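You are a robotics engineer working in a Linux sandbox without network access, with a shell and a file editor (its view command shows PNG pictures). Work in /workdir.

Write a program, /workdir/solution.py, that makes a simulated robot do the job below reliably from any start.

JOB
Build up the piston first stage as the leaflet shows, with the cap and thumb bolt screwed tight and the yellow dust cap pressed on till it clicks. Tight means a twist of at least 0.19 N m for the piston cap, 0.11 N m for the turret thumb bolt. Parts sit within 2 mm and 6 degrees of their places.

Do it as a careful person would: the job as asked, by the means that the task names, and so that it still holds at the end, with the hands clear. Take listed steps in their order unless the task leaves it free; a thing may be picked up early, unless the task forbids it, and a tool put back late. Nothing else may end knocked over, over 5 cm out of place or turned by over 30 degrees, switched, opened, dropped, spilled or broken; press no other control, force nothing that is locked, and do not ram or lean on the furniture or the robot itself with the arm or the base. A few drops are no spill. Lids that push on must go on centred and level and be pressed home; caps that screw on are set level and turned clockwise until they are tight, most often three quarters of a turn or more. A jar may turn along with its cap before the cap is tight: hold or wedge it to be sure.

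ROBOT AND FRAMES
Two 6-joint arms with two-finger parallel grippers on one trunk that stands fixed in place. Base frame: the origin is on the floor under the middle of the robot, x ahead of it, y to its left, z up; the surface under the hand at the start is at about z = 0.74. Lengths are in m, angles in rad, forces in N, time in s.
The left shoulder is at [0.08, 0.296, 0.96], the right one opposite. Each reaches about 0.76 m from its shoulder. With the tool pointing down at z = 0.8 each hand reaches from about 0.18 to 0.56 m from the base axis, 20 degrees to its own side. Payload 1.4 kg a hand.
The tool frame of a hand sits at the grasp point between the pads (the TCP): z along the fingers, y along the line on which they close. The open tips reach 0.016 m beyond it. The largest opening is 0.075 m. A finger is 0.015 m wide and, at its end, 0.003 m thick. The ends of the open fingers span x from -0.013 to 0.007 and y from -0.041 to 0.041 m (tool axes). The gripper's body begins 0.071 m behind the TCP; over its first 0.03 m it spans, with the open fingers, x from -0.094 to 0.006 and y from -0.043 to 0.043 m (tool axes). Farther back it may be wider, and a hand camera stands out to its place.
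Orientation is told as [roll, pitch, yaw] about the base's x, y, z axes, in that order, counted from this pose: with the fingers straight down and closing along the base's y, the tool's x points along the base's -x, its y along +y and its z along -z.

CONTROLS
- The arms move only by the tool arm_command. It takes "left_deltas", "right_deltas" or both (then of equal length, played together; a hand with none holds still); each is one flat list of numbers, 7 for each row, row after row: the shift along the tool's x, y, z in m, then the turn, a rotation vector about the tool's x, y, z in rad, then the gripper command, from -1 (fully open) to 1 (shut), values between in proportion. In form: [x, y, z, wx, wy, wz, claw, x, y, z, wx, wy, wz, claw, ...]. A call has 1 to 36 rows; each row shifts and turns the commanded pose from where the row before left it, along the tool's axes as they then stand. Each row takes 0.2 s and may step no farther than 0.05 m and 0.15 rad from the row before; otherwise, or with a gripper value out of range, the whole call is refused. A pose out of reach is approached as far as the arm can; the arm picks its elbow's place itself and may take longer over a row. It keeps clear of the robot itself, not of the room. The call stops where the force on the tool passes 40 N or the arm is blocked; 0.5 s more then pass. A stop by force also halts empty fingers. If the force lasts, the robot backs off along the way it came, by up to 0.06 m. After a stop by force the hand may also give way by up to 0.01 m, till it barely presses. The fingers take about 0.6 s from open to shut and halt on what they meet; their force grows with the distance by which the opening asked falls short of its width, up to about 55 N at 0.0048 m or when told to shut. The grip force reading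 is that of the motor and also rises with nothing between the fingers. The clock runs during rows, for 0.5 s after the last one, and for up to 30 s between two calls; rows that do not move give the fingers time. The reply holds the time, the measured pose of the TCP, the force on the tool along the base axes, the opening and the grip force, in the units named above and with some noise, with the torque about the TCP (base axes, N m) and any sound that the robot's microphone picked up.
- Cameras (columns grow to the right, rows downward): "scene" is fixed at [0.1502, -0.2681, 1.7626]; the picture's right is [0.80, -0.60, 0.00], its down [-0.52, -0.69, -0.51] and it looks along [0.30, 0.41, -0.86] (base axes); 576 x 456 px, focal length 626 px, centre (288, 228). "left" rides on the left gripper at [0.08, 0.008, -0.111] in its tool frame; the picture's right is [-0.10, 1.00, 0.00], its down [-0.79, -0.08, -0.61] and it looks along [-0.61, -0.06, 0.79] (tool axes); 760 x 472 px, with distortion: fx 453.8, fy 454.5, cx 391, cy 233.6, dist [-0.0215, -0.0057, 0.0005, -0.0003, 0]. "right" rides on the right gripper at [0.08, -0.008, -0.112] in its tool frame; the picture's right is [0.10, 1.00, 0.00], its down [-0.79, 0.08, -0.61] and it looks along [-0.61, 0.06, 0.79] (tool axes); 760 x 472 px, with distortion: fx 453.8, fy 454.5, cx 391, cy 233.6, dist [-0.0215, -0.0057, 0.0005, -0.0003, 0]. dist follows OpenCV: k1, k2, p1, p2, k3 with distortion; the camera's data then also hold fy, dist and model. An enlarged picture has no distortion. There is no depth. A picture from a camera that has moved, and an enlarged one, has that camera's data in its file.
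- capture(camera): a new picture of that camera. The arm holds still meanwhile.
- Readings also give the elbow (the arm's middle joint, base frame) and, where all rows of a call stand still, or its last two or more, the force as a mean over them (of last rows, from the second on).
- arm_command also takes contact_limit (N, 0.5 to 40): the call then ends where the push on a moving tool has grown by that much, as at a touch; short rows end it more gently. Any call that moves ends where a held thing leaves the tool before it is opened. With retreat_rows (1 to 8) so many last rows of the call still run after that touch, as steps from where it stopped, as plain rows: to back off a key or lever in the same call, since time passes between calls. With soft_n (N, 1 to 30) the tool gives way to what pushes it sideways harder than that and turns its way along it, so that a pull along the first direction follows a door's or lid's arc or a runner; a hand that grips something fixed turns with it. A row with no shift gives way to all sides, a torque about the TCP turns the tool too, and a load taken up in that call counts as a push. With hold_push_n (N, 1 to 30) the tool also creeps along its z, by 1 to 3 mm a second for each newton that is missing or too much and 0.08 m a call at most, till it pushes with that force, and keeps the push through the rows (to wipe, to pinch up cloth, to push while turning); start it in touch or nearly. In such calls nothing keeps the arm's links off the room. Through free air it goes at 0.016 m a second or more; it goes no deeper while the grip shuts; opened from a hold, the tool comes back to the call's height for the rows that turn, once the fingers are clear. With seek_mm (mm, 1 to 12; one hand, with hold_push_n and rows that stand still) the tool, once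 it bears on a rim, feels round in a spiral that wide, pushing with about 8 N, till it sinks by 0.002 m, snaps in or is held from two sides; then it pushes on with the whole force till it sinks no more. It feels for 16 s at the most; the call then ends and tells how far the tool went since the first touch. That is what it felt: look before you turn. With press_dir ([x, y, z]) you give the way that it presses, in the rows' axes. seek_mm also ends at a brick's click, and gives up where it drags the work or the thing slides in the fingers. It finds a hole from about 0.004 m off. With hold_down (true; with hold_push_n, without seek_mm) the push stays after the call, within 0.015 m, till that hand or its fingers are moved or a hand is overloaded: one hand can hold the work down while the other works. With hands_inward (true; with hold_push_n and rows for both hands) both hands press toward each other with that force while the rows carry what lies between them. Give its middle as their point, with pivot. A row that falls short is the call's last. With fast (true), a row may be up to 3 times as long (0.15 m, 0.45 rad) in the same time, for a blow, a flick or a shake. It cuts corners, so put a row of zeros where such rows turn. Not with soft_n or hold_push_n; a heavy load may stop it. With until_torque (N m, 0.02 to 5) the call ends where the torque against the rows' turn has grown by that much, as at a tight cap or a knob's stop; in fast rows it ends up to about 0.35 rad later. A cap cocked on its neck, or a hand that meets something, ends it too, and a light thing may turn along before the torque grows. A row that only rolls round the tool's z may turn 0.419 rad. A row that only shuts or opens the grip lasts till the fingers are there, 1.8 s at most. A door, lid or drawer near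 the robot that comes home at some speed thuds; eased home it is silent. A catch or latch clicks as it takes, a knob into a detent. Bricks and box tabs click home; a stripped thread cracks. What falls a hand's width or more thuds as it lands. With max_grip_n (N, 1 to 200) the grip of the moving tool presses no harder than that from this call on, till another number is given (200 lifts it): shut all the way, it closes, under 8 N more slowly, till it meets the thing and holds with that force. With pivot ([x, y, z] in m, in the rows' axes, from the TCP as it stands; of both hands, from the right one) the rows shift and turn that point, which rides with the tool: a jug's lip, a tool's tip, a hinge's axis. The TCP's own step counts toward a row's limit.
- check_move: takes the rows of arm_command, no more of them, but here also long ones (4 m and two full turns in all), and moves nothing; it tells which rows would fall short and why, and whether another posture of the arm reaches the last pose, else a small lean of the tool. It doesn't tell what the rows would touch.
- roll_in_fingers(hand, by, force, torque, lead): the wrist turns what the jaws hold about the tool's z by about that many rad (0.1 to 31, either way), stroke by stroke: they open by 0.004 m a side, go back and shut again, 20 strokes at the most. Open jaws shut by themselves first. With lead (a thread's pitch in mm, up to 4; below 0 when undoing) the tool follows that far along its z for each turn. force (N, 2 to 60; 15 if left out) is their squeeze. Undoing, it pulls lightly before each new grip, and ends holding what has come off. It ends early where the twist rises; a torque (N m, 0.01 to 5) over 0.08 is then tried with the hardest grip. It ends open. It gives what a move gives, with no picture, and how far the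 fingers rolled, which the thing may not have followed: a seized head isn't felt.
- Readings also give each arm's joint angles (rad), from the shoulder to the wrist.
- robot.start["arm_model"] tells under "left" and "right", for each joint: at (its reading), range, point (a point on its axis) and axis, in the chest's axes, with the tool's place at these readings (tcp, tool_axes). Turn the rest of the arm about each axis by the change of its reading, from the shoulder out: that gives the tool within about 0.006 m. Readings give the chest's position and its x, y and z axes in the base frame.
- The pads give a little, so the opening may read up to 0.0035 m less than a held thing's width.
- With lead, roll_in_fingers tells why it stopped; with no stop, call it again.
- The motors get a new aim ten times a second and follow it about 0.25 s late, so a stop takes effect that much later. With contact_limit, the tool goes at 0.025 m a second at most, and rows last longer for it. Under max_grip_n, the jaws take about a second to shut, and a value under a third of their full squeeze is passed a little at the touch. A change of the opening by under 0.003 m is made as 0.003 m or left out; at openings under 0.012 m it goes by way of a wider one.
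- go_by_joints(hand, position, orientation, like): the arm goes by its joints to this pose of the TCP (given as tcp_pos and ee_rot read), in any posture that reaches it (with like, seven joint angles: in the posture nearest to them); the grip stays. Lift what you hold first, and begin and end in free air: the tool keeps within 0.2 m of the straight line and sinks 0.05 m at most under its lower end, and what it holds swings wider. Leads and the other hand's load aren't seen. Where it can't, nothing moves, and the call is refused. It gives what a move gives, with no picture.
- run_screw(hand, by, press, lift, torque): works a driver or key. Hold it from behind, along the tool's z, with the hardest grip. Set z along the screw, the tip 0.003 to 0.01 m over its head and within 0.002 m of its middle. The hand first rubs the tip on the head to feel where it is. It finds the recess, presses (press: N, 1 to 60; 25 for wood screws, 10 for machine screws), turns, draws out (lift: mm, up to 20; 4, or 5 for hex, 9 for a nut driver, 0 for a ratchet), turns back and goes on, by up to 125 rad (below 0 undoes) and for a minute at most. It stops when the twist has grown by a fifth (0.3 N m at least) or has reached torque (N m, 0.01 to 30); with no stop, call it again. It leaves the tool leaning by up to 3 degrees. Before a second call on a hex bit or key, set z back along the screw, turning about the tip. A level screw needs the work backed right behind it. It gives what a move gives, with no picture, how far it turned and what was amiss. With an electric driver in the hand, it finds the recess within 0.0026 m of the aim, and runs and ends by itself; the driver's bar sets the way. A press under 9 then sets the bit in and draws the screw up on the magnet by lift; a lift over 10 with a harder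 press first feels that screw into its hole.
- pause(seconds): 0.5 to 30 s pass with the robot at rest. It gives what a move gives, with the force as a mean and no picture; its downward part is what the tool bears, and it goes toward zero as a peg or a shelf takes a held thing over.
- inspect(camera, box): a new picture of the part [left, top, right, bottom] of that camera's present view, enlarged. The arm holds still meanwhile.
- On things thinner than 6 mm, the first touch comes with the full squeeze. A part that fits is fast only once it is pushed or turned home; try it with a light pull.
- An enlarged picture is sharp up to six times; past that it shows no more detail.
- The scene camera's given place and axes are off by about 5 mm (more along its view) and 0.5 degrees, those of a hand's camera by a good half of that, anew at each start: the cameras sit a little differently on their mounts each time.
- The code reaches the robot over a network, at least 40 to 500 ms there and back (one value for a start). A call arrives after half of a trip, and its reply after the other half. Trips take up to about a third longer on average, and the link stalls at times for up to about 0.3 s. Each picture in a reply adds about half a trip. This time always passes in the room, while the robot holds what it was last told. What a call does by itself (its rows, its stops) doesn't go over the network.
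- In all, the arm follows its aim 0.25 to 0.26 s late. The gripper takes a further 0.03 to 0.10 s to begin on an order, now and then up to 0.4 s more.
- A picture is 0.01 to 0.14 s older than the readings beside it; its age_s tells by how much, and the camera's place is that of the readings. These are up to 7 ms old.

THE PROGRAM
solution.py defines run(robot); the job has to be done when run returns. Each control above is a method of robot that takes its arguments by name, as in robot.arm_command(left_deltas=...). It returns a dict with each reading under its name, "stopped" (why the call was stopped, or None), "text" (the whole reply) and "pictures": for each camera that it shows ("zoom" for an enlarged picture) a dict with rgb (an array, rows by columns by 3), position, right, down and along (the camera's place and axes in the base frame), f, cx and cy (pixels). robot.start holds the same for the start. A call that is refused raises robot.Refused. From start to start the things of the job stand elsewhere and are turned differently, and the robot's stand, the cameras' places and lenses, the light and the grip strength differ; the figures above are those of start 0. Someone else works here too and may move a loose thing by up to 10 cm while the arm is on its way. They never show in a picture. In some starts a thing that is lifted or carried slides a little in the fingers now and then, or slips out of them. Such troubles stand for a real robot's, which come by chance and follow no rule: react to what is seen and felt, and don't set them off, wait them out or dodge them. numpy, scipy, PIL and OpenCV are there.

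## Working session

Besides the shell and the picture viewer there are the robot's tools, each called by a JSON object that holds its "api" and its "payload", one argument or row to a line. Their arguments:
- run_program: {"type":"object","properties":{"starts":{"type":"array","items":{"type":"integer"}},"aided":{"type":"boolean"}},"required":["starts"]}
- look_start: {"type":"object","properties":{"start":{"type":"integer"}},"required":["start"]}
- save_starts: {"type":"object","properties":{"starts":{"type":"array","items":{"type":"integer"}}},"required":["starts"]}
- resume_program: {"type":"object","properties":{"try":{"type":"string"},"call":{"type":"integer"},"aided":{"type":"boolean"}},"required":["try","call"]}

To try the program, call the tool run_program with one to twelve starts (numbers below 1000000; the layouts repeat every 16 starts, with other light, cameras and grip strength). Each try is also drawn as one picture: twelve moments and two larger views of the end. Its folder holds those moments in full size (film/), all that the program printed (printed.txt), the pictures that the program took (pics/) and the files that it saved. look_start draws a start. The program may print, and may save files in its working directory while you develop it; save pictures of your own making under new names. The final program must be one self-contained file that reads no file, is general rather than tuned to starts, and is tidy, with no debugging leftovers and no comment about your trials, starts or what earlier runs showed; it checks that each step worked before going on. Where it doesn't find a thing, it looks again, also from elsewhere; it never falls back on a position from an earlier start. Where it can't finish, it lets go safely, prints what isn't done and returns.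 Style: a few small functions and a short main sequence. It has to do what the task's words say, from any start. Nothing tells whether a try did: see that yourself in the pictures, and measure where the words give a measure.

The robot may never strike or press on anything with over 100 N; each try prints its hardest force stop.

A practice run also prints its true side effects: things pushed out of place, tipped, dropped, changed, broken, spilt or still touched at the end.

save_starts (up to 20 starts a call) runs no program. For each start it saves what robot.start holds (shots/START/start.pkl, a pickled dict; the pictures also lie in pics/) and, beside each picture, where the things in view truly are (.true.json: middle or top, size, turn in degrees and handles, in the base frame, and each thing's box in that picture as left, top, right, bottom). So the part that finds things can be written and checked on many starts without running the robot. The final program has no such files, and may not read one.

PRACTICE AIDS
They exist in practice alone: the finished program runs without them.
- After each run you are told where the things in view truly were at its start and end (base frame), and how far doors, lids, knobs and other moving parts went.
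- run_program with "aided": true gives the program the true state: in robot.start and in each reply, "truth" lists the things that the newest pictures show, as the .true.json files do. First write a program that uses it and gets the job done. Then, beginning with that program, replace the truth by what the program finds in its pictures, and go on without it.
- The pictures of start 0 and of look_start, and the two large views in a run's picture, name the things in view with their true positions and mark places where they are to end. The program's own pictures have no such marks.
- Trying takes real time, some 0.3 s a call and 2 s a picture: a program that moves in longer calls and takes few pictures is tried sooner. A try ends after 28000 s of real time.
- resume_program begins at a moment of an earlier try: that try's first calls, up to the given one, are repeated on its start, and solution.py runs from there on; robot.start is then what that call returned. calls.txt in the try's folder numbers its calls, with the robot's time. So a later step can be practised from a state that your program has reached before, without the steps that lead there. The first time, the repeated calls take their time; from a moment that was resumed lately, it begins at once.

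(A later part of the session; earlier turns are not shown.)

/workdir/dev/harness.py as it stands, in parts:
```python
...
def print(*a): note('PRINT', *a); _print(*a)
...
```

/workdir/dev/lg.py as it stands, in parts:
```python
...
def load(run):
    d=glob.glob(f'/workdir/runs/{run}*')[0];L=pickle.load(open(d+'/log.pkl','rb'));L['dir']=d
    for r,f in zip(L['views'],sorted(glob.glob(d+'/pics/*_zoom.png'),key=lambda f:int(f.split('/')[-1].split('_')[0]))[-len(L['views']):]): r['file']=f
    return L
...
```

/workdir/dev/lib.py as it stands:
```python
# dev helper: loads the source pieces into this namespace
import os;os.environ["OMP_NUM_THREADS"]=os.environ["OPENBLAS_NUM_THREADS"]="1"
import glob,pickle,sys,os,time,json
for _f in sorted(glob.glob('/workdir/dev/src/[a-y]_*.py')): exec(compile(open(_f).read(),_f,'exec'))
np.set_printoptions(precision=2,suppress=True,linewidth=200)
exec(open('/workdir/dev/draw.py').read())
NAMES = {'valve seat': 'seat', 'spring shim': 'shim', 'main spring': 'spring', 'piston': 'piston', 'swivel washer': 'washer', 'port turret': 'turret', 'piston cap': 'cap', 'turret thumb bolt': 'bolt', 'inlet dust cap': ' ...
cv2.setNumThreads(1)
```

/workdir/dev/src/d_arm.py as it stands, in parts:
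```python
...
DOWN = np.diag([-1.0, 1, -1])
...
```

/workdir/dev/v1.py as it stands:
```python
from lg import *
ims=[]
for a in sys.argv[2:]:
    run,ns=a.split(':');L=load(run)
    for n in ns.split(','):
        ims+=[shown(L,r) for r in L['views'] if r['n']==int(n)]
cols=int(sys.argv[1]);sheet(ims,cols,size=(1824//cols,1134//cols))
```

{"api": "run_program", "payload": {
  "starts": [64,65,66,67,68,69,70,72,74,76,77,78],
  "aided": true
}}

```text
start 64: the program ran to its end; ended at 1193 s after 710 calls; force stops 0; side effects: none; picture: runs/021_start64/film.png
truly, at the start (base frame, m): valve seat middle [0.357, 0.113, 0.748], turned 148.0 degrees; spring shim middle [0.435, 0.26, 0.761], turned -90.0 degrees; main spring middle [0.624, 0.32, 0.765], turned 59.0 degrees; piston middle [0.446, 0.173, 0.773], turned 70.0 degrees; swivel washer middle [0.43, -0.055, 0.761], turned -90.0 degrees; port turret middle [0.39, 0.049, 0.762], turned -77.0 degrees; piston cap middle [0.45, 0.341, 0.772], turned 9.0 degrees; turret thumb bolt middle [0.633, 0.242, 0.763], turned -47.0 degrees; inlet dust cap middle [0.61, -0.133, 0.761], turned 71.0 degrees; first stage body middle [0.53, 0.07, 0.794], turned -90.0 degrees; first stage job board middle [0.505, 0.07, 0.755], turned -90.0 degrees
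truly, at the end (base frame, m): valve seat middle [0.53, 0.069, 0.817], turned 117.0 degrees; spring shim middle [0.531, 0.07, 0.83], turned 180.0 degrees; main spring middle [0.53, 0.069, 0.846], turned 25.0 degrees; piston middle [0.53, 0.069, 0.847], turned 9.0 degrees; swivel washer middle [0.531, 0.07, 0.877], turned -107.0 degrees; port turret middle [0.53, 0.07, 0.89], turned -71.0 degrees; piston cap middle [0.53, 0.07, 0.86], turned 154.0 degrees; turret thumb bolt middle [0.53, 0.07, 0.902], turned -81.0 degrees; inlet dust cap middle [0.481, 0.07, 0.802], turned 90.0 degrees

start 65: the program ran to its end; ended at 1286 s after 688 calls; force stops 0; side effects: none; picture: runs/021_start65/film.png
truly, at the start (base frame, m): valve seat middle [0.373, 0.092, 0.759], turned -151.0 degrees; spring shim middle [0.285, 0.11, 0.761], turned -90.0 degrees; main spring middle [0.305, 0.046, 0.765], turned -167.0 degrees; piston middle [0.223, -0.199, 0.773], turned -169.0 degrees; swivel washer middle [0.28, -0.205, 0.761], turned -90.0 degrees; port turret middle [0.471, -0.305, 0.762], turned 177.0 degrees; piston cap middle [0.217, 0.06, 0.772], turned 124.0 degrees; turret thumb bolt middle [0.45, -0.353, 0.763], turned 100.0 degrees; inlet dust cap middle [0.255, -0.095, 0.761], turned -47.0 degrees; first stage body middle [0.38, -0.08, 0.794], turned -90.0 degrees; first stage job board middle [0.355, -0.08, 0.755], turned -90.0 degrees; first stage leaflet middle [0.632, -0.097, 0.873], turned -94.0 degrees
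truly, at the end (base frame, m): valve seat middle [0.38, -0.08, 0.817], turned 164.0 degrees; spring shim middle [0.381, -0.08, 0.83], turned -108.0 degrees; main spring middle [0.381, -0.08, 0.846], turned 132.0 degrees; piston middle [0.381, -0.08, 0.847], turned -51.0 degrees; swivel washer middle [0.38, -0.08, 0.877], turned -120.0 degrees; port turret middle [0.38, -0.08, 0.89], turned 133.0 degrees; piston cap middle [0.38, -0.08, 0.86], turned -52.0 degrees; turret thumb bolt middle [0.38, -0.08, 0.902], turned 136.0 degrees; inlet dust cap middle [0.331, -0.08, 0.802], turned -90.0 degrees; blue hose middle [0.503, -0.505, 0.744]; red hose middle [0.502, -0.623, 0.744]; first stage body middle [0.38, -0.08, 0.794], turned -90.0 degrees; first stage job board middle [0.355, -0.08, 0.755], turned -90.0 degrees
trying again: the piston is not where it was

start 66: the program ran to its end; ended at 1282 s after 668 calls; force stops 0; side effects: none; picture: runs/021_start66/film.png
truly, at the start (base frame, m): valve seat middle [0.539, 0.128, 0.759], turned 127.0 degrees; spring shim middle [0.335, 0.16, 0.761], turned -90.0 degrees; main spring middle [0.31, -0.056, 0.765], turned -171.0 degrees; piston middle [0.356, 0.339, 0.762], turned 124.0 degrees; swivel washer middle [0.33, -0.155, 0.761], turned -90.0 degrees; port turret middle [0.368, -0.274, 0.762], turned 174.0 degrees; piston cap middle [0.4, 0.198, 0.772], turned 25.0 degrees; turret thumb bolt middle [0.426, -0.211, 0.763], turned -106.0 degrees; inlet dust cap middle [0.482, -0.15, 0.761], turned -59.0 degrees; first stage body middle [0.43, -0.03, 0.794], turned -90.0 degrees; first stage job board middle [0.405, -0.03, 0.755], turned -90.0 degrees; first stage leaflet middle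 [0.673, 0.021, 0.873], turned -89.0 degrees
truly, at the end (base frame, m): valve seat middle [0.431, -0.03, 0.817], turned 157.0 degrees; spring shim middle [0.43, -0.03, 0.83], turned -146.0 degrees; main spring middle [0.43, -0.03, 0.846], turned -150.0 degrees; piston middle [0.43, -0.031, 0.847], turned 145.0 degrees; swivel washer middle [0.43, -0.03, 0.877], turned -60.0 degrees; port turret middle [0.43, -0.03, 0.89], turned 129.0 degrees; piston cap middle [0.43, -0.03, 0.86], turned 147.0 degrees; turret thumb bolt middle [0.43, -0.03, 0.902], turned -136.0 degrees; inlet dust cap middle [0.382, -0.03, 0.802], turned 90.0 degrees; blue hose middle [0.552, -0.455, 0.744]; red hose middle [0.552, -0.573, 0.744]
trying again: the piston lies at another angle

start 67: the program ran to its end; ended at 634 s after 329 calls; force stops 0; side effects: none; picture: runs/021_start67/film.png
truly, at the start (base frame, m): valve seat middle [0.642, 0.141, 0.759], turned -149.0 degrees; spring shim middle [0.435, 0.21, 0.761], turned -90.0 degrees; main spring middle [0.336, 0.091, 0.753], turned -84.0 degrees; piston middle [0.417, 0.089, 0.773], turned -7.0 degrees; swivel washer middle [0.43, -0.105, 0.761], turned -90.0 degrees; port turret middle [0.417, -0.24, 0.762], turned -36.0 degrees; piston cap middle [0.622, 0.048, 0.772], turned 178.0 degrees; turret thumb bolt middle [0.505, 0.208, 0.763], turned 110.0 degrees; inlet dust cap middle [0.418, -0.059, 0.761], turned -82.0 degrees; first stage job board middle [0.505, 0.02, 0.755], turned -90.0 degrees; first stage body middle [0.53, 0.02, 0.794], turned -90.0 degrees
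truly, at the end (base frame, m): valve seat middle [0.642, 0.141, 0.759], turned -149.0 degrees; spring shim middle [0.435, 0.21, 0.761], turned -90.0 degrees; main spring middle [0.336, 0.091, 0.753], turned -84.0 degrees; piston middle [0.417, 0.089, 0.773], turned -7.0 degrees; swivel washer middle [0.43, -0.105, 0.761], turned -90.0 degrees; port turret middle [0.417, -0.24, 0.762], turned -36.0 degrees; piston cap middle [0.622, 0.048, 0.772], turned 178.0 degrees; turret thumb bolt middle [0.505, 0.208, 0.763], turned 110.0 degrees; inlet dust cap middle [0.418, -0.059, 0.761], turned -82.0 degrees
trying again: the cap is not where it was
trying again: the cap is not where it was
trying again: the cap is not where it was
the cap is nowhere to be seen; not done: seat, shim, spring, piston, cap, washer, turret, bolt, dust

start 68: the program ran to its end; ended at 1247 s after 705 calls; force stops 1, the hardest at 40 N; side effects: none; picture: runs/021_start68/film.png
truly, at the start (base frame, m): valve seat middle [0.312, 0.2, 0.759], turned -54.0 degrees; spring shim middle [0.335, 0.16, 0.761], turned -90.0 degrees; main spring middle [0.36, 0.116, 0.765], turned -84.0 degrees; piston middle [0.498, 0.211, 0.773], turned -179.0 degrees; swivel washer middle [0.33, -0.155, 0.761], turned -90.0 degrees; port turret middle [0.255, -0.063, 0.758], turned -105.0 degrees; piston cap middle [0.296, 0.02, 0.772], turned 78.0 degrees; turret thumb bolt middle [0.534, 0.157, 0.763], turned -74.0 degrees; inlet dust cap middle [0.269, -0.238, 0.761], turned -158.0 degrees; first stage body middle [0.43, -0.03, 0.794], turned -90.0 degrees; first stage job board middle [0.405, -0.03, 0.755], turned -90.0 degrees; first stage leaflet middle [0.692, -0.107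, 0.873], turned -96.0 degrees
truly, at the end (base frame, m): valve seat middle [0.431, -0.03, 0.817], turned -10.0 degrees; spring shim middle [0.43, -0.03, 0.83], turned -90.0 degrees; main spring middle [0.431, -0.03, 0.846], turned -133.0 degrees; piston middle [0.431, -0.03, 0.847], turned 150.0 degrees; swivel washer middle [0.431, -0.03, 0.877], turned -90.0 degrees; port turret middle [0.43, -0.03, 0.89], turned 173.0 degrees; piston cap middle [0.431, -0.03, 0.86], turned -169.0 degrees; turret thumb bolt middle [0.431, -0.03, 0.902], turned -119.0 degrees; inlet dust cap middle [0.382, -0.03, 0.802], turned -90.0 degrees; blue hose middle [0.552, -0.455, 0.744]; red hose middle [0.552, -0.573, 0.744]
trying again: stopped in row 28 (right hand): the force on the tool passed its limit at 40 N (the readings are from after the stop); the commanded pose is now the measured one
trying again: stopped in row 5 (right hand): the held thing left the tool; the commanded pose is now the measured one

start 69: the program ran to its end; ended at 1085 s after 654 calls; force stops 0; side effects: none; picture: runs/021_start69/film.png
truly, at the start (base frame, m): valve seat middle [0.406, 0.307, 0.759], turned -8.0 degrees; spring shim middle [0.335, 0.26, 0.761], turned -90.0 degrees; main spring middle [0.344, 0.159, 0.765], turned 100.0 degrees; piston middle [0.268, 0.326, 0.773], turned 89.0 degrees; swivel washer middle [0.33, -0.055, 0.761], turned -90.0 degrees; port turret middle [0.305, 0.026, 0.762], turned 32.0 degrees; piston cap middle [0.265, 0.165, 0.772], turned 79.0 degrees; turret thumb bolt middle [0.294, -0.194, 0.763], turned 54.0 degrees; inlet dust cap middle [0.485, -0.118, 0.761], turned -43.0 degrees; first stage body middle [0.43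, 0.07, 0.794], turned -90.0 degrees; first stage job board middle [0.405, 0.07, 0.755], turned -90.0 degrees
truly, at the end (base frame, m): valve seat middle [0.43, 0.07, 0.817], turned -9.0 degrees; spring shim middle [0.43, 0.07, 0.83], turned -15.0 degrees; main spring middle [0.43, 0.07, 0.846], turned 135.0 degrees; piston middle [0.429, 0.07, 0.847], turned 138.0 degrees; swivel washer middle [0.429, 0.07, 0.877], turned -135.0 degrees; port turret middle [0.43, 0.07, 0.89], turned 45.0 degrees; piston cap middle [0.43, 0.07, 0.86], turned -159.0 degrees; inlet dust cap middle [0.381, 0.07, 0.802], turned 90.0 degrees; blue hose middle [0.552, -0.355, 0.744]; red hose middle [0.552, -0.473, 0.744]; green hose middle [0.552, -0.591, 0.744]

start 70: the program ran to its end; ended at 1156 s after 690 calls; force stops 0; side effects: none; picture: runs/021_start70/film.png
truly, at the start (base frame, m): valve seat middle [0.588, 0.026, 0.759], turned -100.0 degrees; spring shim middle [0.385, 0.16, 0.761], turned -90.0 degrees; main spring middle [0.285, 0.195, 0.753], turned -89.0 degrees; piston middle [0.417, 0.217, 0.773], turned -104.0 degrees; swivel washer middle [0.38, -0.155, 0.761], turned -90.0 degrees; port turret middle [0.563, -0.154, 0.762], turned -86.0 degrees; piston cap middle [0.579, 0.167, 0.772], turned -2.0 degrees; turret thumb bolt middle [0.327, -0.258, 0.763], turned 104.0 degrees; inlet dust cap middle [0.351, -0.056, 0.761], turned 34.0 degrees; first stage body middle [0.48, -0.03, 0.794], turned -90.0 degrees; first stage job board middle [0.455, -0.03, 0.755], turned -90.0 degrees; first stage leaflet middle [0.71, -0.03, 0.873], turned -90.0 degrees
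truly, at the end (base frame, m): valve seat middle [0.48, -0.03, 0.817], turned -115.0 degrees; spring shim middle [0.48, -0.03, 0.83], turned -90.0 degrees; main spring middle [0.48, -0.03, 0.846], turned 150.0 degrees; piston middle [0.48, -0.03, 0.847], turned 169.0 degrees; swivel washer middle [0.48, -0.03, 0.877], turned -77.0 degrees; port turret middle [0.48, -0.03, 0.89], turned -74.0 degrees; piston cap middle [0.48, -0.03, 0.86], turned -15.0 degrees; inlet dust cap middle [0.431, -0.03, 0.802], turned -90.0 degrees; blue hose middle [0.602, -0.455, 0.744]
trying again: the cap lies at another angle
trying again: the cap lies at another angle

start 72: the program ran to its end; ended at 1135 s after 661 calls; force stops 0; side effects: none; picture: runs/021_start72/film.png
truly, at the start (base frame, m): valve seat middle [0.386, 0.109, 0.759], turned -123.0 degrees; spring shim middle [0.335, 0.11, 0.761], turned -90.0 degrees; main spring middle [0.524, 0.077, 0.765], turned -179.0 degrees; piston middle [0.513, 0.136, 0.773], turned 155.0 degrees; swivel washer middle [0.33, -0.205, 0.761], turned -90.0 degrees; port turret middle [0.291, -0.025, 0.762], turned 155.0 degrees; piston cap middle [0.341, 0.244, 0.761], turned 86.0 degrees; turret thumb bolt middle [0.28, -0.327, 0.763], turned -71.0 degrees; inlet dust cap middle [0.36, 0.023, 0.761], turned -22.0 degrees; first stage body middle [0.43, -0.08, 0.794], turned -90.0 degrees; first stage job board middle [0.405, -0.08, 0.755], turned -90.0 degrees; first stage leaflet middle [0.681, -0.07, 0.873], turned -88.0 degrees
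truly, at the end (base frame, m): valve seat middle [0.43, -0.08, 0.817], turned -166.0 degrees; spring shim middle [0.43, -0.08, 0.83], turned -121.0 degrees; main spring middle [0.43, -0.08, 0.846], turned -152.0 degrees; piston middle [0.43, -0.08, 0.847], turned 124.0 degrees; port turret middle [0.43, -0.08, 0.89], turned 64.0 degrees; piston cap middle [0.43, -0.08, 0.86], turned 36.0 degrees; inlet dust cap middle [0.381, -0.08, 0.802], turned -90.0 degrees; blue hose middle [0.553, -0.505, 0.744]; first stage body middle [0.43, -0.08, 0.794], turned -90.0 degrees; first stage job board middle [0.405, -0.08, 0.755], turned -90.0 degrees
trying again: the seat is not seen in the fingers

start 74: the program ran to its end; ended at 1500 s after 655 calls; force stops 0; side effects: none; picture: runs/021_start74/film.png
truly, at the start (base frame, m): spring shim middle [0.285, 0.11, 0.761], turned -90.0 degrees; main spring middle [0.317, 0.036, 0.765], turned -71.0 degrees; piston middle [0.269, -0.059, 0.773], turned 23.0 degrees; swivel washer middle [0.28, -0.205, 0.761], turned -90.0 degrees; port turret middle [0.245, -0.292, 0.762], turned -17.0 degrees; piston cap middle [0.277, 0.196, 0.772], turned -40.0 degrees; turret thumb bolt middle [0.413, -0.203, 0.763], turned -77.0 degrees; inlet dust cap middle [0.413, -0.266, 0.761], turned -102.0 degrees; first stage body middle [0.38, -0.08, 0.794], turned -90.0 degrees; first stage job board middle [0.355, -0.08, 0.755], turned -90.0 degrees; first stage leaflet middle [0.629, -0.136, 0.873], turned -95.0 degrees
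truly, at the end (base frame, m): spring shim middle [0.38, -0.08, 0.83], turned 90.0 degrees; main spring middle [0.38, -0.08, 0.846], turned 73.0 degrees; piston middle [0.38, -0.08, 0.847], turned -7.0 degrees; swivel washer middle [0.38, -0.08, 0.877], turned 13.0 degrees; port turret middle [0.38, -0.08, 0.89], turned -18.0 degrees; piston cap middle [0.38, -0.08, 0.86], turned -57.0 degrees; turret thumb bolt middle [0.38, -0.08, 0.902], turned -79.0 degrees; inlet dust cap middle [0.331, -0.08, 0.802], turned -90.0 degrees; blue hose middle [0.503, -0.505, 0.744]; first stage body middle [0.38, -0.08, 0.794], turned -90.0 degrees; red hose middle [0.502, -0.623, 0.744]; first stage job board middle [0.355, -0.08, 0.755], turned -90.0 degrees; blue hose plug middle [0.608, -0.473, 0.747], turned -90.0 degrees
trying again: the cap has slipped out
trying again: stopped in row 4 (left hand): the held thing left the tool; the commanded pose is now the measured one
trying again: the turret is not where it was
trying again: stopped in row 25 (right hand): the held thing left the tool; the commanded pose is now the measured one

start 76: the program ran to its end; ended at 1296 s after 655 calls; force stops 0; side effects: none; picture: runs/021_start76/film.png
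truly, at the start (base frame, m): valve seat middle [0.324, -0.301, 0.759], turned -111.0 degrees; spring shim middle [0.285, 0.11, 0.761], turned -90.0 degrees; main spring middle [0.264, 0.002, 0.765], turned 62.0 degrees; piston middle [0.469, 0.172, 0.773], turned 75.0 degrees; swivel washer middle [0.28, -0.205, 0.761], turned -90.0 degrees; port turret middle [0.266, -0.37, 0.758], turned 93.0 degrees; piston cap middle [0.426, 0.104, 0.772], turned 44.0 degrees; turret thumb bolt middle [0.477, -0.295, 0.763], turned -90.0 degrees; inlet dust cap middle [0.243, -0.11, 0.761], turned 133.0 degrees; first stage body middle [0.38, -0.08, 0.794], turned -90.0 degrees; first stage job board middle [0.355, -0.08, 0.755], turned -90.0 degrees; blue hose middle [0.502, -0.505, 0.744]; first stage leaflet middle [0.639, -0.134, 0.873], turned -87.0 degrees; blue hose plug middle [0.607, -0.473, 0.747], turned -90.0 degrees; blue hose plug middle [0.607, -0.537, 0.747], turned -90.0 degrees; red hose middle [0.502, -0.623, 0.744]
truly, at the end (base frame, m): spring shim middle [0.379, -0.08, 0.83], turned -102.0 degrees; main spring middle [0.38, -0.08, 0.846], turned 108.0 degrees; swivel washer middle [0.38, -0.08, 0.877], turned 164.0 degrees; port turret middle [0.38, -0.08, 0.89], turned -136.0 degrees; piston cap middle [0.38, -0.08, 0.86], turned -152.0 degrees; turret thumb bolt middle [0.38, -0.08, 0.902], turned -136.0 degrees; inlet dust cap middle [0.331, -0.08, 0.802], turned 90.0 degrees; blue hose middle [0.502, -0.505, 0.744]; first stage body middle [0.38, -0.08, 0.794], turned -90.0 degrees; red hose middle [0.502, -0.623, 0.744]; first stage job board middle [0.355, -0.08, 0.755], turned -90.0 degrees; blue hose plug middle [0.607, -0.473, 0.747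], turned -90.0 degrees
trying again: stopped in row 6 (right hand): the held thing left the tool; the commanded pose is now the measured one

start 77: the program ran to its end; ended at 1271 s after 707 calls; force stops 0; side effects: none; picture: runs/021_start77/film.png
truly, at the start (base frame, m): valve seat middle [0.539, 0.236, 0.759], turned -119.0 degrees; spring shim middle [0.335, 0.21, 0.761], turned -90.0 degrees; main spring middle [0.422, 0.219, 0.765], turned 178.0 degrees; piston middle [0.284, 0.02, 0.773], turned 158.0 degrees; swivel washer middle [0.33, -0.105, 0.761], turned -90.0 degrees; port turret middle [0.309, -0.268, 0.759], turned 176.0 degrees; piston cap middle [0.285, 0.278, 0.772], turned -50.0 degrees; turret thumb bolt middle [0.293, -0.052, 0.763], turned -74.0 degrees; inlet dust cap middle [0.486, -0.215, 0.761], turned 175.0 degrees; first stage body middle [0.43, 0.02, 0.794], turned -90.0 degrees; first stage job board middle [0.405, 0.02, 0.755], turned -90.0 degrees; first stage leaflet middle [0.705, 0.056, 0.873], turned -90.0 degrees
truly, at the end (base frame, m): valve seat middle [0.431, 0.019, 0.817], turned -76.0 degrees; spring shim middle [0.431, 0.02, 0.83], turned -150.0 degrees; main spring middle [0.431, 0.019, 0.846], turned 163.0 degrees; piston middle [0.43, 0.02, 0.847], turned -148.0 degrees; port turret middle [0.431, 0.02, 0.89], turned -66.0 degrees; piston cap middle [0.431, 0.02, 0.86], turned 116.0 degrees; turret thumb bolt middle [0.431, 0.02, 0.902], turned -12.0 degrees; inlet dust cap middle [0.382, 0.02, 0.802], turned -90.0 degrees; blue hose middle [0.552, -0.405, 0.744]; red hose middle [0.552, -0.523, 0.744]

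start 78: the program ran to its end; ended at 1395 s after 728 calls; force stops 1, the hardest at 40 N; side effects: fs dust is still touched; picture: runs/021_start78/film.png
truly, at the start (base frame, m): valve seat middle [0.232, 0.023, 0.759], turned -43.0 degrees; spring shim middle [0.285, 0.11, 0.761], turned -90.0 degrees; main spring middle [0.341, 0.05, 0.765], turned -142.0 degrees; piston middle [0.444, -0.275, 0.773], turned 17.0 degrees; swivel washer middle [0.28, -0.205, 0.761], turned -90.0 degrees; port turret middle [0.24, -0.049, 0.762], turned 162.0 degrees; piston cap middle [0.458, 0.034, 0.772], turned -143.0 degrees; turret thumb bolt middle [0.474, 0.101, 0.763], turned 157.0 degrees; inlet dust cap middle [0.203, -0.195, 0.756], turned -79.0 degrees; first stage body middle [0.38, -0.08, 0.794], turned -90.0 degrees; first stage job board middle [0.355, -0.08, 0.755], turned -90.0 degrees; first stage leaflet middle [0.629, -0.077, 0.873], turned -88.0 degrees; blue hose middle [0.502, -0.505, 0.744]; blue hose plug middle [0.607, -0.473, 0.747], turned -90.0 degrees
truly, at the end (base frame, m): swivel washer middle [0.376, -0.061, 0.877], turned 114.0 degrees; port turret middle [0.375, -0.06, 0.89], turned -5.0 degrees; piston cap middle [0.375, -0.06, 0.86], turned 38.0 degrees; turret thumb bolt middle [0.375, -0.06, 0.902], turned 158.0 degrees; inlet dust cap middle [0.27, 0.4, 1.024], turned 110.0 degrees; blue hose middle [0.502, -0.505, 0.744]; red hose middle [0.502, -0.623, 0.744]; first stage job board middle [0.355, -0.08, 0.755], turned -90.0 degrees
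trying again: stopped in row 7 (right hand): the held thing left the tool; the commanded pose is now the measured one
trying again: the piston is not where it was
trying again: stopped in row 5 (right hand): the held thing left the tool; the commanded pose is now the measured one
trying again: the piston is not where it was
trying again: the dust is not where it was
trying again: stopped in row 6 (left hand): the force on the tool passed its limit at 40 N (the readings are from after the stop); the commanded pose is now the measured one
trying again: the right camera does not see the body
trying again: no free way for the left arm
trying again: no free way for the left arm
trying again: no free way for the left arm
trying again: no free way for the left arm
trying again: no free way for the left arm
trying again: no free way for the left arm
trying again: no free way for the left arm
trying again: no free way for the left arm
trying again: no free way for the left arm
trying again: no free way for the left arm
the dust could not be mounted; not done: dust
trying again: no free way for the left arm
trying again: no free way for the left arm
trying again: no free way for the left arm
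```

```bash
cd /workdir/runs; cat 021_start67/log.txt | grep -v "settle\|creep" | cut -c1-170 | grep -n "cap\|station\|PRINT\|survey\|origin" | head -90
```

```text
1:[28 44s] origin err [ -3. -12.   0.]
2:[29 47s] station left [0.   0.24 0.  ] ['seat', 'shim', 'spring', 'piston', 'cap', 'washer', 'turret', 'bolt', 'dust']
8:[33 47s]   recognise cap 0.08 [-46. 206.  43.] [-0. -0.  1.] err [-138.   178.    21.9]
13:[34 47s]   recognise cap 0.16 [-182.  110.   18.] [ 1.   -0.02 -0.  ] err [-273.6   81.9   -2.9]
23:[38 62s] station right [ 0.   -0.24  0.  ] ['spring', 'cap', 'washer', 'turret', 'dust']
30:[45 68s] station left [-0.06  0.24  0.  ] ['spring', 'cap', 'turret']
33:[49 72s] station right [-0.06 -0.24  0.  ] ['spring', 'cap', 'turret']
35:[51 72s]   recognise cap -0.03 [-113. -276.   23.] [ 0.98 -0.19 -0.03] err [-205.4 -303.9    2.4]
38:[53 79s] station left [-0.13  0.17  0.  ] ['spring', 'cap']
40:[56 84s] station right [-0.13 -0.17  0.  ] ['spring', 'cap']
41:[58 87s] station left [-0.06  0.24  0.  ] ['spring', 'cap']
43:[60 87s]   recognise cap 0.09 [-184.   94.   22.] [ 1.    0.07 -0.03] err [-276.5   66.5    1. ]
46:[63 94s] station right [-0.06 -0.24  0.  ] ['spring', 'cap']
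51:[69 99s] station left [0.   0.24 0.  ] ['spring', 'cap']
53:[71 99s]   recognise cap 0.04 [106.  26.  25.] [ 0.99 -0.16 -0.02] err [14.3 -2.1  3.9]
54:[72 107s] station right [ 0.   -0.24  0.  ] ['spring', 'cap']
58:[77 111s] station left [-0.13  0.24  0.  ] ['spring', 'cap']
60:[80 114s] station right [-0.13 -0.24  0.  ] ['spring', 'cap']
61:[84 122s] station left [-0.06  0.03  0.  ] ['spring', 'cap']
63:[86 122s]   recognise cap 0.45 [90. 25. 20.] [-0.99  0.15  0.01] err [-2.4 -2.5 -1.1]
65:[87 122s] survey missing []
67:[87 122s] plan cap left lean 45 w 43 cost 2.40 (array([-55., 240.,   0.]), array([0., 0., 1.]))
68:[90 136s]   recognise cap 0.02 [116.  23.  19.] [ 0.99 -0.13 -0.01] err [24.2 -4.9 -1.9]
69:[90 136s] PRINT trying again: the cap is not where it was
70:[91 142s] station left [0.   0.24 0.  ] ['cap']
71:[93 142s]   recognise cap 0.10 [96. 64. 25.] [ 0.8   0.6  -0.05] err [ 4.3 35.7  4.2]
72:[94 150s] station right [ 0.   -0.24  0.  ] ['cap']
73:[96 152s] station left [-0.06  0.24  0.  ] ['cap']
74:[98 154s] station right [-0.06 -0.24  0.  ] ['cap']
75:[100 159s] station left [-0.13  0.17  0.  ] ['cap']
76:[102 163s] station right [-0.13 -0.17  0.  ] ['cap']
77:[104 166s] station left [-0.06  0.24  0.  ] ['cap']
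78:[106 168s] station right [-0.06 -0.24  0.  ] ['cap']
79:[108 172s] station left [0.   0.24 0.  ] ['cap']
80:[110 172s]   recognise cap 0.04 [113.  24.  20.] [ 0.99 -0.15 -0.01] err [21.4 -3.8 -0.8]
81:[111 179s] station right [ 0.   -0.24  0.  ] ['cap']
82:[113 181s] station left [-0.13  0.24  0.  ] ['cap']
83:[115 183s] station right [-0.13 -0.24  0.  ] ['cap']
84:[119 191s] station left [-0.06  0.03  0.  ] ['cap']
85:[121 191s]   recognise cap 0.08 [115.  22.  21.] [ 0.99 -0.16 -0.02] err [23.4 -5.7  0.4]
86:[122 191s]   recognise cap 0.45 [89. 26. 20.] [-0.99  0.15  0.01] err [-2.6 -2.2 -0.5]
87:[125 209s] station right [-0.06 -0.03  0.  ] ['cap']
88:[127 209s]   recognise cap 0.39 [90. 32. 20.] [-0.99  0.13  0.01] err [-1.6  4.1 -0.9]
89:[128 209s]   recognise cap 0.42 [90. 32. 20.] [-0.99  0.13  0.01] err [-1.6  4.1 -1.1]
90:[129 209s]   recognise cap -0.06 [103.  47.  16.] [-0.88  0.48  0.  ] err [10.7 18.8 -4.7]
91:[132 229s] station left [-0.19  0.03  0.  ] ['cap']
92:[134 229s]   recognise cap 0.05 [-250.   91.   16.] [-0.01 -1.    0.01] err [-341.8   63.4   -5.3]
93:[135 229s]   recognise cap 0.00 [-285.   81.    6.] [ 0.5  -0.87 -0.02] err [-377.5   53.3  -15. ]
94:[138 243s] station right [-0.19 -0.03  0.  ] ['cap']
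95:[140 243s]   recognise cap -0.42 [-250. -116.   10.] [-0.03 -1.   -0.  ] err [-341.8 -143.8  -11.2]
96:[140 243s] survey missing []
97:[140 243s] plan cap left lean 52 w 43 cost 2.40 (array([-55., 240.,   0.]), array([0., 0., 1.]))
98:[145 259s]   recognise cap 0.02 [117.  24.  19.] [ 0.99 -0.14 -0.  ] err [25.2 -4.2 -1.6]
99:[145 259s] PRINT trying again: the cap is not where it was
100:[146 265s] station left [0.   0.24 0.  ] ['cap']
101:[148 265s]   recognise cap 0.08 [88. 77. 34.] [ 0.81  0.59 -0.06] err [-4.4 48.5 13. ]
102:[149 273s] station right [ 0.   -0.24  0.  ] ['cap']
103:[151 275s] station left [-0.06  0.24  0.  ] ['cap']
104:[153 277s] station right [-0.06 -0.24  0.  ] ['cap']
105:[155 282s] station left [-0.13  0.17  0.  ] ['cap']
106:[157 286s] station right [-0.13 -0.17  0.  ] ['cap']
107:[159 289s] station left [-0.06  0.24  0.  ] ['cap']
108:[161 292s] station right [-0.06 -0.24  0.  ] ['cap']
109:[163 295s] station left [0.   0.24 0.  ] ['cap']
110:[165 295s]   recognise cap 0.03 [114.  24.  20.] [ 0.99 -0.14 -0.01] err [22.1 -3.7 -0.9]
111:[166 302s] station right [ 0.   -0.24  0.  ] ['cap']
112:[168 304s] station left [-0.13  0.24  0.  ] ['cap']
113:[170 306s] station right [-0.13 -0.24  0.  ] ['cap']
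114:[174 314s] station left [-0.06  0.03  0.  ] ['cap']
115:[176 314s]   recognise cap 0.44 [90. 26. 20.] [-0.99  0.15  0.01] err [-2.1 -2.4 -1.3]
116:[177 314s]   recognise cap 0.43 [90. 26. 20.] [-0.99  0.15  0.01] err [-2.4 -1.9 -1.3]
117:[180 332s] station right [-0.06 -0.03  0.  ] ['cap']
118:[182 332s]   recognise cap 0.42 [90. 32. 20.] [-0.99  0.13  0.01] err [-1.6  4.1 -0.9]
119:[183 332s]   recognise cap 0.05 [86.  3. 31.] [-0.98  0.21  0.01] err [ -6.2 -24.7  10.5]
120:[184 332s]   recognise cap -0.01 [61.  2. 43.] [-0.96  0.28  0.01] err [-31.2 -26.3  22.3]
121:[187 352s] station left [-0.19  0.03  0.  ] ['cap']
122:[189 352s]   recognise cap 0.07 [-250.   92.   18.] [-0.01 -1.    0.01] err [-341.5   64.4   -3.2]
123:[192 364s] station right [-0.19 -0.03  0.  ] ['cap']
124:[194 364s]   recognise cap 0.09 [-249.  -91.   12.] [-0.  1.  0.] err [-340.8 -119.    -8.6]
125:[194 364s] survey missing []
126:[194 364s] plan cap left lean 45 w 43 cost 2.60 (array([-55., 240.,   0.]), array([0., 0., 1.]))
127:[199 380s]   recognise cap 0.06 [117.  24.  19.] [ 0.99 -0.13 -0.01] err [24.8 -4.1 -1.9]
128:[199 380s] PRINT trying again: the cap is not where it was
129:[200 387s] station left [0.   0.24 0.  ] ['cap']
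130:[202 390s] station right [ 0.   -0.24  0.  ] ['cap']
131:[204 393s] station left [-0.06  0.24  0.  ] ['cap']
132:[206 395s] station right [-0.06 -0.24  0.  ] ['cap']
133:[208 399s] station left [-0.13  0.17  0.  ] ['cap']
134:[210 403s] station right [-0.13 -0.17  0.  ] ['cap']
135:[212 406s] station left [-0.06  0.24  0.  ] ['cap']
```

```bash
cd /workdir/runs; sed -n '/CHECKPOINT bolt/,$p' 021_start78/log.txt | cut -c1-230 | head -70
```

```text
[668 1254s] CHECKPOINT bolt
[668 1254s] plan dust right lean 52 w 28 cost 3.50 (array([ 52.07, 217.07,  14.2 ]), array([-0.71, -0.71,  0.  ]))
[671 1262s]   recognise dust 0.49 [-182. -117.    5.] [-0.44  0.01  0.9 ] err [-3.5 -2.3  1.2]
[672 1265s]   settle 1 [-0.01 -1.53 -0.1 ]
[673 1265s]   recognise dust 0.50 [-181. -117.    5.] [-0.45  0.01  0.89] err [-3.4 -2.2  1.4]
[674 1268s]   settle 1 [-0.45 -0.44  0.01]
[675 1269s]   creep [  0.    -0.1  -14.01] went [  0.68  -0.63 -14.23]
[677 1273s] pick gap 27.70 of 28.40
[679 1280s]   settle 1 [0.32 1.88 2.58]
[683 1285s]   creep [ -0.    -0.   -14.58] went [  0.96   0.06 -12.6 ]
[685 1288s] set_down dust
[685 1288s] plan dust left lean 90 w 28 cost 1.29 None
[690 1299s]   recognise dust -0.94 [ 46. 231.  18.] [-0.72  0.69  0.  ] err [-9.4 93.   2.8]
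[690 1299s] PRINT trying again: the dust is not where it was
[691 1305s] station left [0.   0.24 0.  ] ['dust']
[693 1305s]   recognise dust 0.37 [ 49. 141.  15.] [ 0.71  0.7  -0.  ] err [-5.7  2.9 -0.1]
[693 1305s] survey missing []
[693 1305s] plan dust left lean 90 w 28 cost 1.63 None
[696 1313s]   recognise dust 0.55 [ 53. 136.  11.] [0.72 0.7  0.01] err [-2.  -2.1 -3.7]
[697 1316s]   settle 1 [0.6  0.21 1.32]
[698 1316s]   recognise dust 0.52 [ 52. 136.  11.] [0.72 0.69 0.01] err [-3.  -2.1 -4.1]
[699 1319s]   settle 1 [0.67 0.03 0.85]
[700 1321s]   creep [  0.    -0.   -14.85] went [ -0.75   0.01 -14.42]
[702 1325s] pick gap 27.70 of 28.40
[704 1335s]   ! stopped in row 6 (left hand): the force on the tool passed its limit at 40 N (the readings are from after the stop); the commanded pose is now the measured one
[705 1336s] PRINT trying again: stopped in row 6 (left hand): the force on the tool passed its limit at 40 N (the readings are from after the stop); the commanded pose is now the measured one
[707 1345s]   settle 1 [-0.23 -0.19  0.21]
[708 1346s]   creep [ -0.    -0.   -12.21] went [ -0.85   0.15 -12.71]
[710 1349s] set_down dust
[710 1349s] put_away left
[710 1349s] plan dust left lean 90 w 28 cost 1.69 None
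[713 1353s]   recognise dust 0.50 [ 43. 209.  11.] [-0.71 -0.71  0.03] err [-3.7 -0.7 -4.2]
[714 1356s]   settle 1 [-0.22 -0.76  0.41]
[715 1356s]   recognise dust 0.47 [ 44. 209.  10.] [-0.71 -0.7   0.03] err [-3.5 -1.5 -4.6]
[716 1359s]   creep [ -0.04   0.04 -14.79] went [ -0.27  -0.73 -14.9 ]
[718 1363s] pick gap 27.70 of 28.40
[724 1380s] PRINT trying again: the right camera does not see the body
[724 1380s] PRINT trying again: no free way for the left arm
[724 1380s] PRINT trying again: no free way for the left arm
[724 1380s] PRINT trying again: no free way for the left arm
[724 1380s] PRINT trying again: no free way for the left arm
[724 1380s] PRINT trying again: no free way for the left arm
[724 1380s] PRINT trying again: no free way for the left arm
[724 1380s] PRINT trying again: no free way for the left arm
[724 1380s] PRINT trying again: no free way for the left arm
[724 1380s] PRINT trying again: no free way for the left arm
[724 1380s] PRINT trying again: no free way for the left arm
[724 1380s] PRINT the dust could not be mounted; not done: dust
[724 1380s] PRINT trying again: no free way for the left arm
[724 1380s] PRINT trying again: no free way for the left arm
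[724 1380s] PRINT trying again: no free way for the left arm
[728 1395s] real 5983.02 cpu 170.54
```

```bash
cd /workdir/dev; python3 v1.py 3 021_start67:90,71,86 021_start78:724,722,720; cat > t47.py <<'E'
from lg import *
L=load(sys.argv[1]);B=L['B']
for c in L['calls'][int(sys.argv[2])-1:int(sys.argv[3])]:
    r=c['reply']
    if 'left_tcp_pos' not in r: continue
    h=c['kw'].get('hand') or [k for k in c['kw'] if 'deltas' in k][0].split('_')[0]
    R=Rotation.from_euler('xyz',r[h+'_ee_rot']).as_matrix()@DOWN
    print(c['n'],r['time_s'],h[0],len(c['kw'].get(h+'_deltas',[]))//7,np.round((np.array(r[h+'_tcp_pos'])-B)*1000),'z',R[:,2],'x',R[:,0],'F',r[h+'_wrist_force'],'gap %.1f'%(r[h+'_grip_width']*1000),(r['stopped'] or '')[:40])
E
python3 t47.py 021_start78 676 724
```

```text
676 1271.1 r 1 [-175. -118.   24.] z [-0.5   0.   -0.87] x [-0.87  0.03  0.5 ] F [0.3, -0.1, 2.3] gap 27.7 
677 1272.8 r 5 [-170. -116.   67.] z [-0.48  0.   -0.88] x [-0.88  0.03  0.48] F [-0.2, 0.2, -1.3] gap 27.7 
678 1278.5 r 24 [ 45. 194.  47.] z [ 0.39  0.41 -0.83] x [-0.58 -0.58 -0.56] F [0.1, 0.3, 0.8] gap 27.7 
679 1280.4 r 6 [ 44. 195.  25.] z [ 0.38  0.42 -0.83] x [-0.59 -0.58 -0.56] F [0.4, -0.2, 1.6] gap 27.7 
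680 1282.1 r 5 [ 45. 195.  13.] z [ 0.38  0.41 -0.83] x [-0.59 -0.58 -0.56] F [-0.7, -0.4, 2.3] gap 27.7 
681 1283.0 r 1 [ 45. 195.  12.] z [ 0.38  0.41 -0.83] x [-0.59 -0.58 -0.56] F [-1.2, -1.3, 3.8] gap 27.7 
682 1284.0 r 1 [ 45. 195.  12.] z [ 0.38  0.41 -0.83] x [-0.59 -0.58 -0.56] F [-1.8, -1.8, 4.5] gap 27.7 
683 1284.9 r 1 [ 45. 195.  12.] z [ 0.38  0.42 -0.83] x [-0.59 -0.58 -0.56] F [-1.6, -1.2, 4.6] gap 27.7 
684 1286.0 r 1 [ 44. 194.   9.] z [ 0.37  0.41 -0.83] x [-0.59 -0.59 -0.56] F [-3.3, -1.6, 5.2] gap 45.6 
685 1287.5 r 4 [ 47. 195.  42.] z [ 0.38  0.42 -0.83] x [-0.59 -0.58 -0.56] F [-0.1, 1.0, -0.8] gap 45.8 
686 1293.1 r 23 [-114. -318.  282.] z [ 0.18 -0.09 -0.98] x [-0.88  0.42 -0.2 ] F [0.5, 0.5, 0.9] gap 45.8 
687 1294.0 r 0 [-114. -319.  281.] z [ 0.18 -0.09 -0.98] x [-0.88  0.42 -0.2 ] F [0.4, 0.3, 1.3] gap 45.8 
688 1295.5 l 1 [-113.  481.  279.] z [ 0.17  0.08 -0.98] x [-0.88 -0.43 -0.19] F [0.3, -0.1, -0.1] gap 45.4 
689 1299.2 l 14 [ 50. 207.  71.] z [ 0.03  0.03 -1.  ] x [-0.72 -0.69 -0.05] F [-0.1, 0.9, -0.5] gap 45.4 
691 1304.8 l 18 [-44. 305. 181.] z [ 0.08 -0.08 -0.99] x [-0.49  0.87 -0.11] F [1.7, -0.3, 0.9] gap 45.4 
694 1309.3 l 1 [-45. 305. 181.] z [ 0.07 -0.08 -0.99] x [-0.49  0.87 -0.11] F [1.9, 0.3, 0.5] gap 45.4 
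695 1312.9 l 14 [ 62. 139.  75.] z [ 0.03  0.01 -1.  ] x [0.73 0.68 0.03] F [0.6, 0.2, 0.5] gap 45.4 
697 1316.4 l 6 [ 62. 136.  43.] z [ 0.03  0.03 -1.  ] x [0.74 0.67 0.04] F [0.2, 0.5, 1.3] gap 45.4 
699 1319.1 l 6 [ 61. 136.  42.] z [ 0.03  0.02 -1.  ] x [0.74 0.67 0.03] F [0.0, 0.5, 1.1] gap 45.4 
700 1320.8 l 5 [ 60. 136.  28.] z [ 0.03  0.02 -1.  ] x [0.74 0.67 0.03] F [0.0, 0.6, 1.1] gap 45.4 
701 1322.8 l 1 [ 59. 135.  26.] z [ 0.02  0.02 -1.  ] x [0.74 0.67 0.03] F [-0.3, 0.8, 2.6] gap 27.7 
702 1324.6 l 5 [ 61. 134.  68.] z [ 0.02  0.02 -1.  ] x [0.74 0.67 0.03] F [-1.2, 0.9, -1.0] gap 27.7 
703 1332.7 l 36 [-63.  -8. 187.] z [ 0.01 -0.96 -0.27] x [-1.   -0.01 -0.02] F [-0.9, 0.5, 1.1] gap 27.7 
704 1334.6 l 6 [-72.   2.  86.] z [-0.02 -0.98 -0.21] x [-1.    0.03 -0.04] F [0.1, 1.5, 1.2] gap 27.7 stopped in row 6 (left hand): the force 
705 1335.5 l 0 [-71.   3.  86.] z [-0.02 -0.98 -0.21] x [-1.    0.03 -0.04] F [0.0, 0.4, 0.6] gap 27.7 
706 1342.8 l 31 [ 49. 204.  61.] z [ 0.02  0.02 -1.  ] x [-0.73 -0.68 -0.03] F [-1.2, 0.4, 0.7] gap 27.7 
707 1344.7 l 6 [ 45. 207.  38.] z [ 0.01  0.03 -1.  ] x [-0.73 -0.68 -0.02] F [-0.4, 0.8, 0.4] gap 27.7 
708 1346.5 l 5 [ 44. 207.  25.] z [ 0.01  0.03 -1.  ] x [-0.73 -0.68 -0.02] F [-0.6, 0.4, 1.1] gap 27.7 
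709 1347.6 l 1 [ 44. 206.  25.] z [ 0.01  0.02 -1.  ] x [-0.73 -0.68 -0.02] F [-0.2, 0.3, 0.4] gap 45.8 
710 1349.1 l 4 [ 46. 205.  57.] z [ 0.01  0.02 -1.  ] x [-0.73 -0.68 -0.02] F [-2.0, 0.9, -0.7] gap 45.8 
711 1351.9 l 1 [ 47. 205.  57.] z [ 0.01  0.02 -1.  ] x [-0.73 -0.68 -0.02] F [0.5, 0.1, -1.0] gap 45.8 
712 1353.0 l 2 [ 47. 205.  70.] z [ 0.01  0.03 -1.  ] x [-0.73 -0.68 -0.03] F [0.6, -0.1, -0.8] gap 45.8 
714 1356.5 l 6 [ 43. 206.  39.] z [-0.01  0.01 -1.  ] x [-0.73 -0.68 -0.  ] F [0.7, 0.4, -0.1] gap 45.8 
716 1359.2 l 5 [ 43. 205.  24.] z [-0.01  0.01 -1.  ] x [-0.73 -0.68 -0.  ] F [-0.4, 0.3, 1.0] gap 45.8 
717 1361.1 l 1 [ 42. 205.  21.] z [-0.01  0.01 -1.  ] x [-0.73 -0.68  0.  ] F [-0.6, 0.6, 1.9] gap 27.7 
718 1362.8 l 5 [ 45. 204.  63.] z [-0.01  0.01 -1.  ] x [-0.73 -0.68  0.  ] F [1.0, 0.0, -2.1] gap 27.7 
719 1369.1 l 27 [-74.   1.  83.] z [-0.01 -0.98 -0.18] x [-0.99  0.03 -0.1 ] F [-2.0, 6.8, 10.7] gap 27.6 
720 1373.6 r 18 [-114. -170.  155.] z [ 0.2   0.69 -0.7 ] x [-0.25 -0.65 -0.72] F [1.1, -0.8, 1.0] gap 45.8 
723 1380.0 r 18 [-170.  -32.  257.] z [ 0.21  0.05 -0.98] x [-0.94 -0.24 -0.22] F [1.0, 1.4, 1.5] gap 45.8 
```

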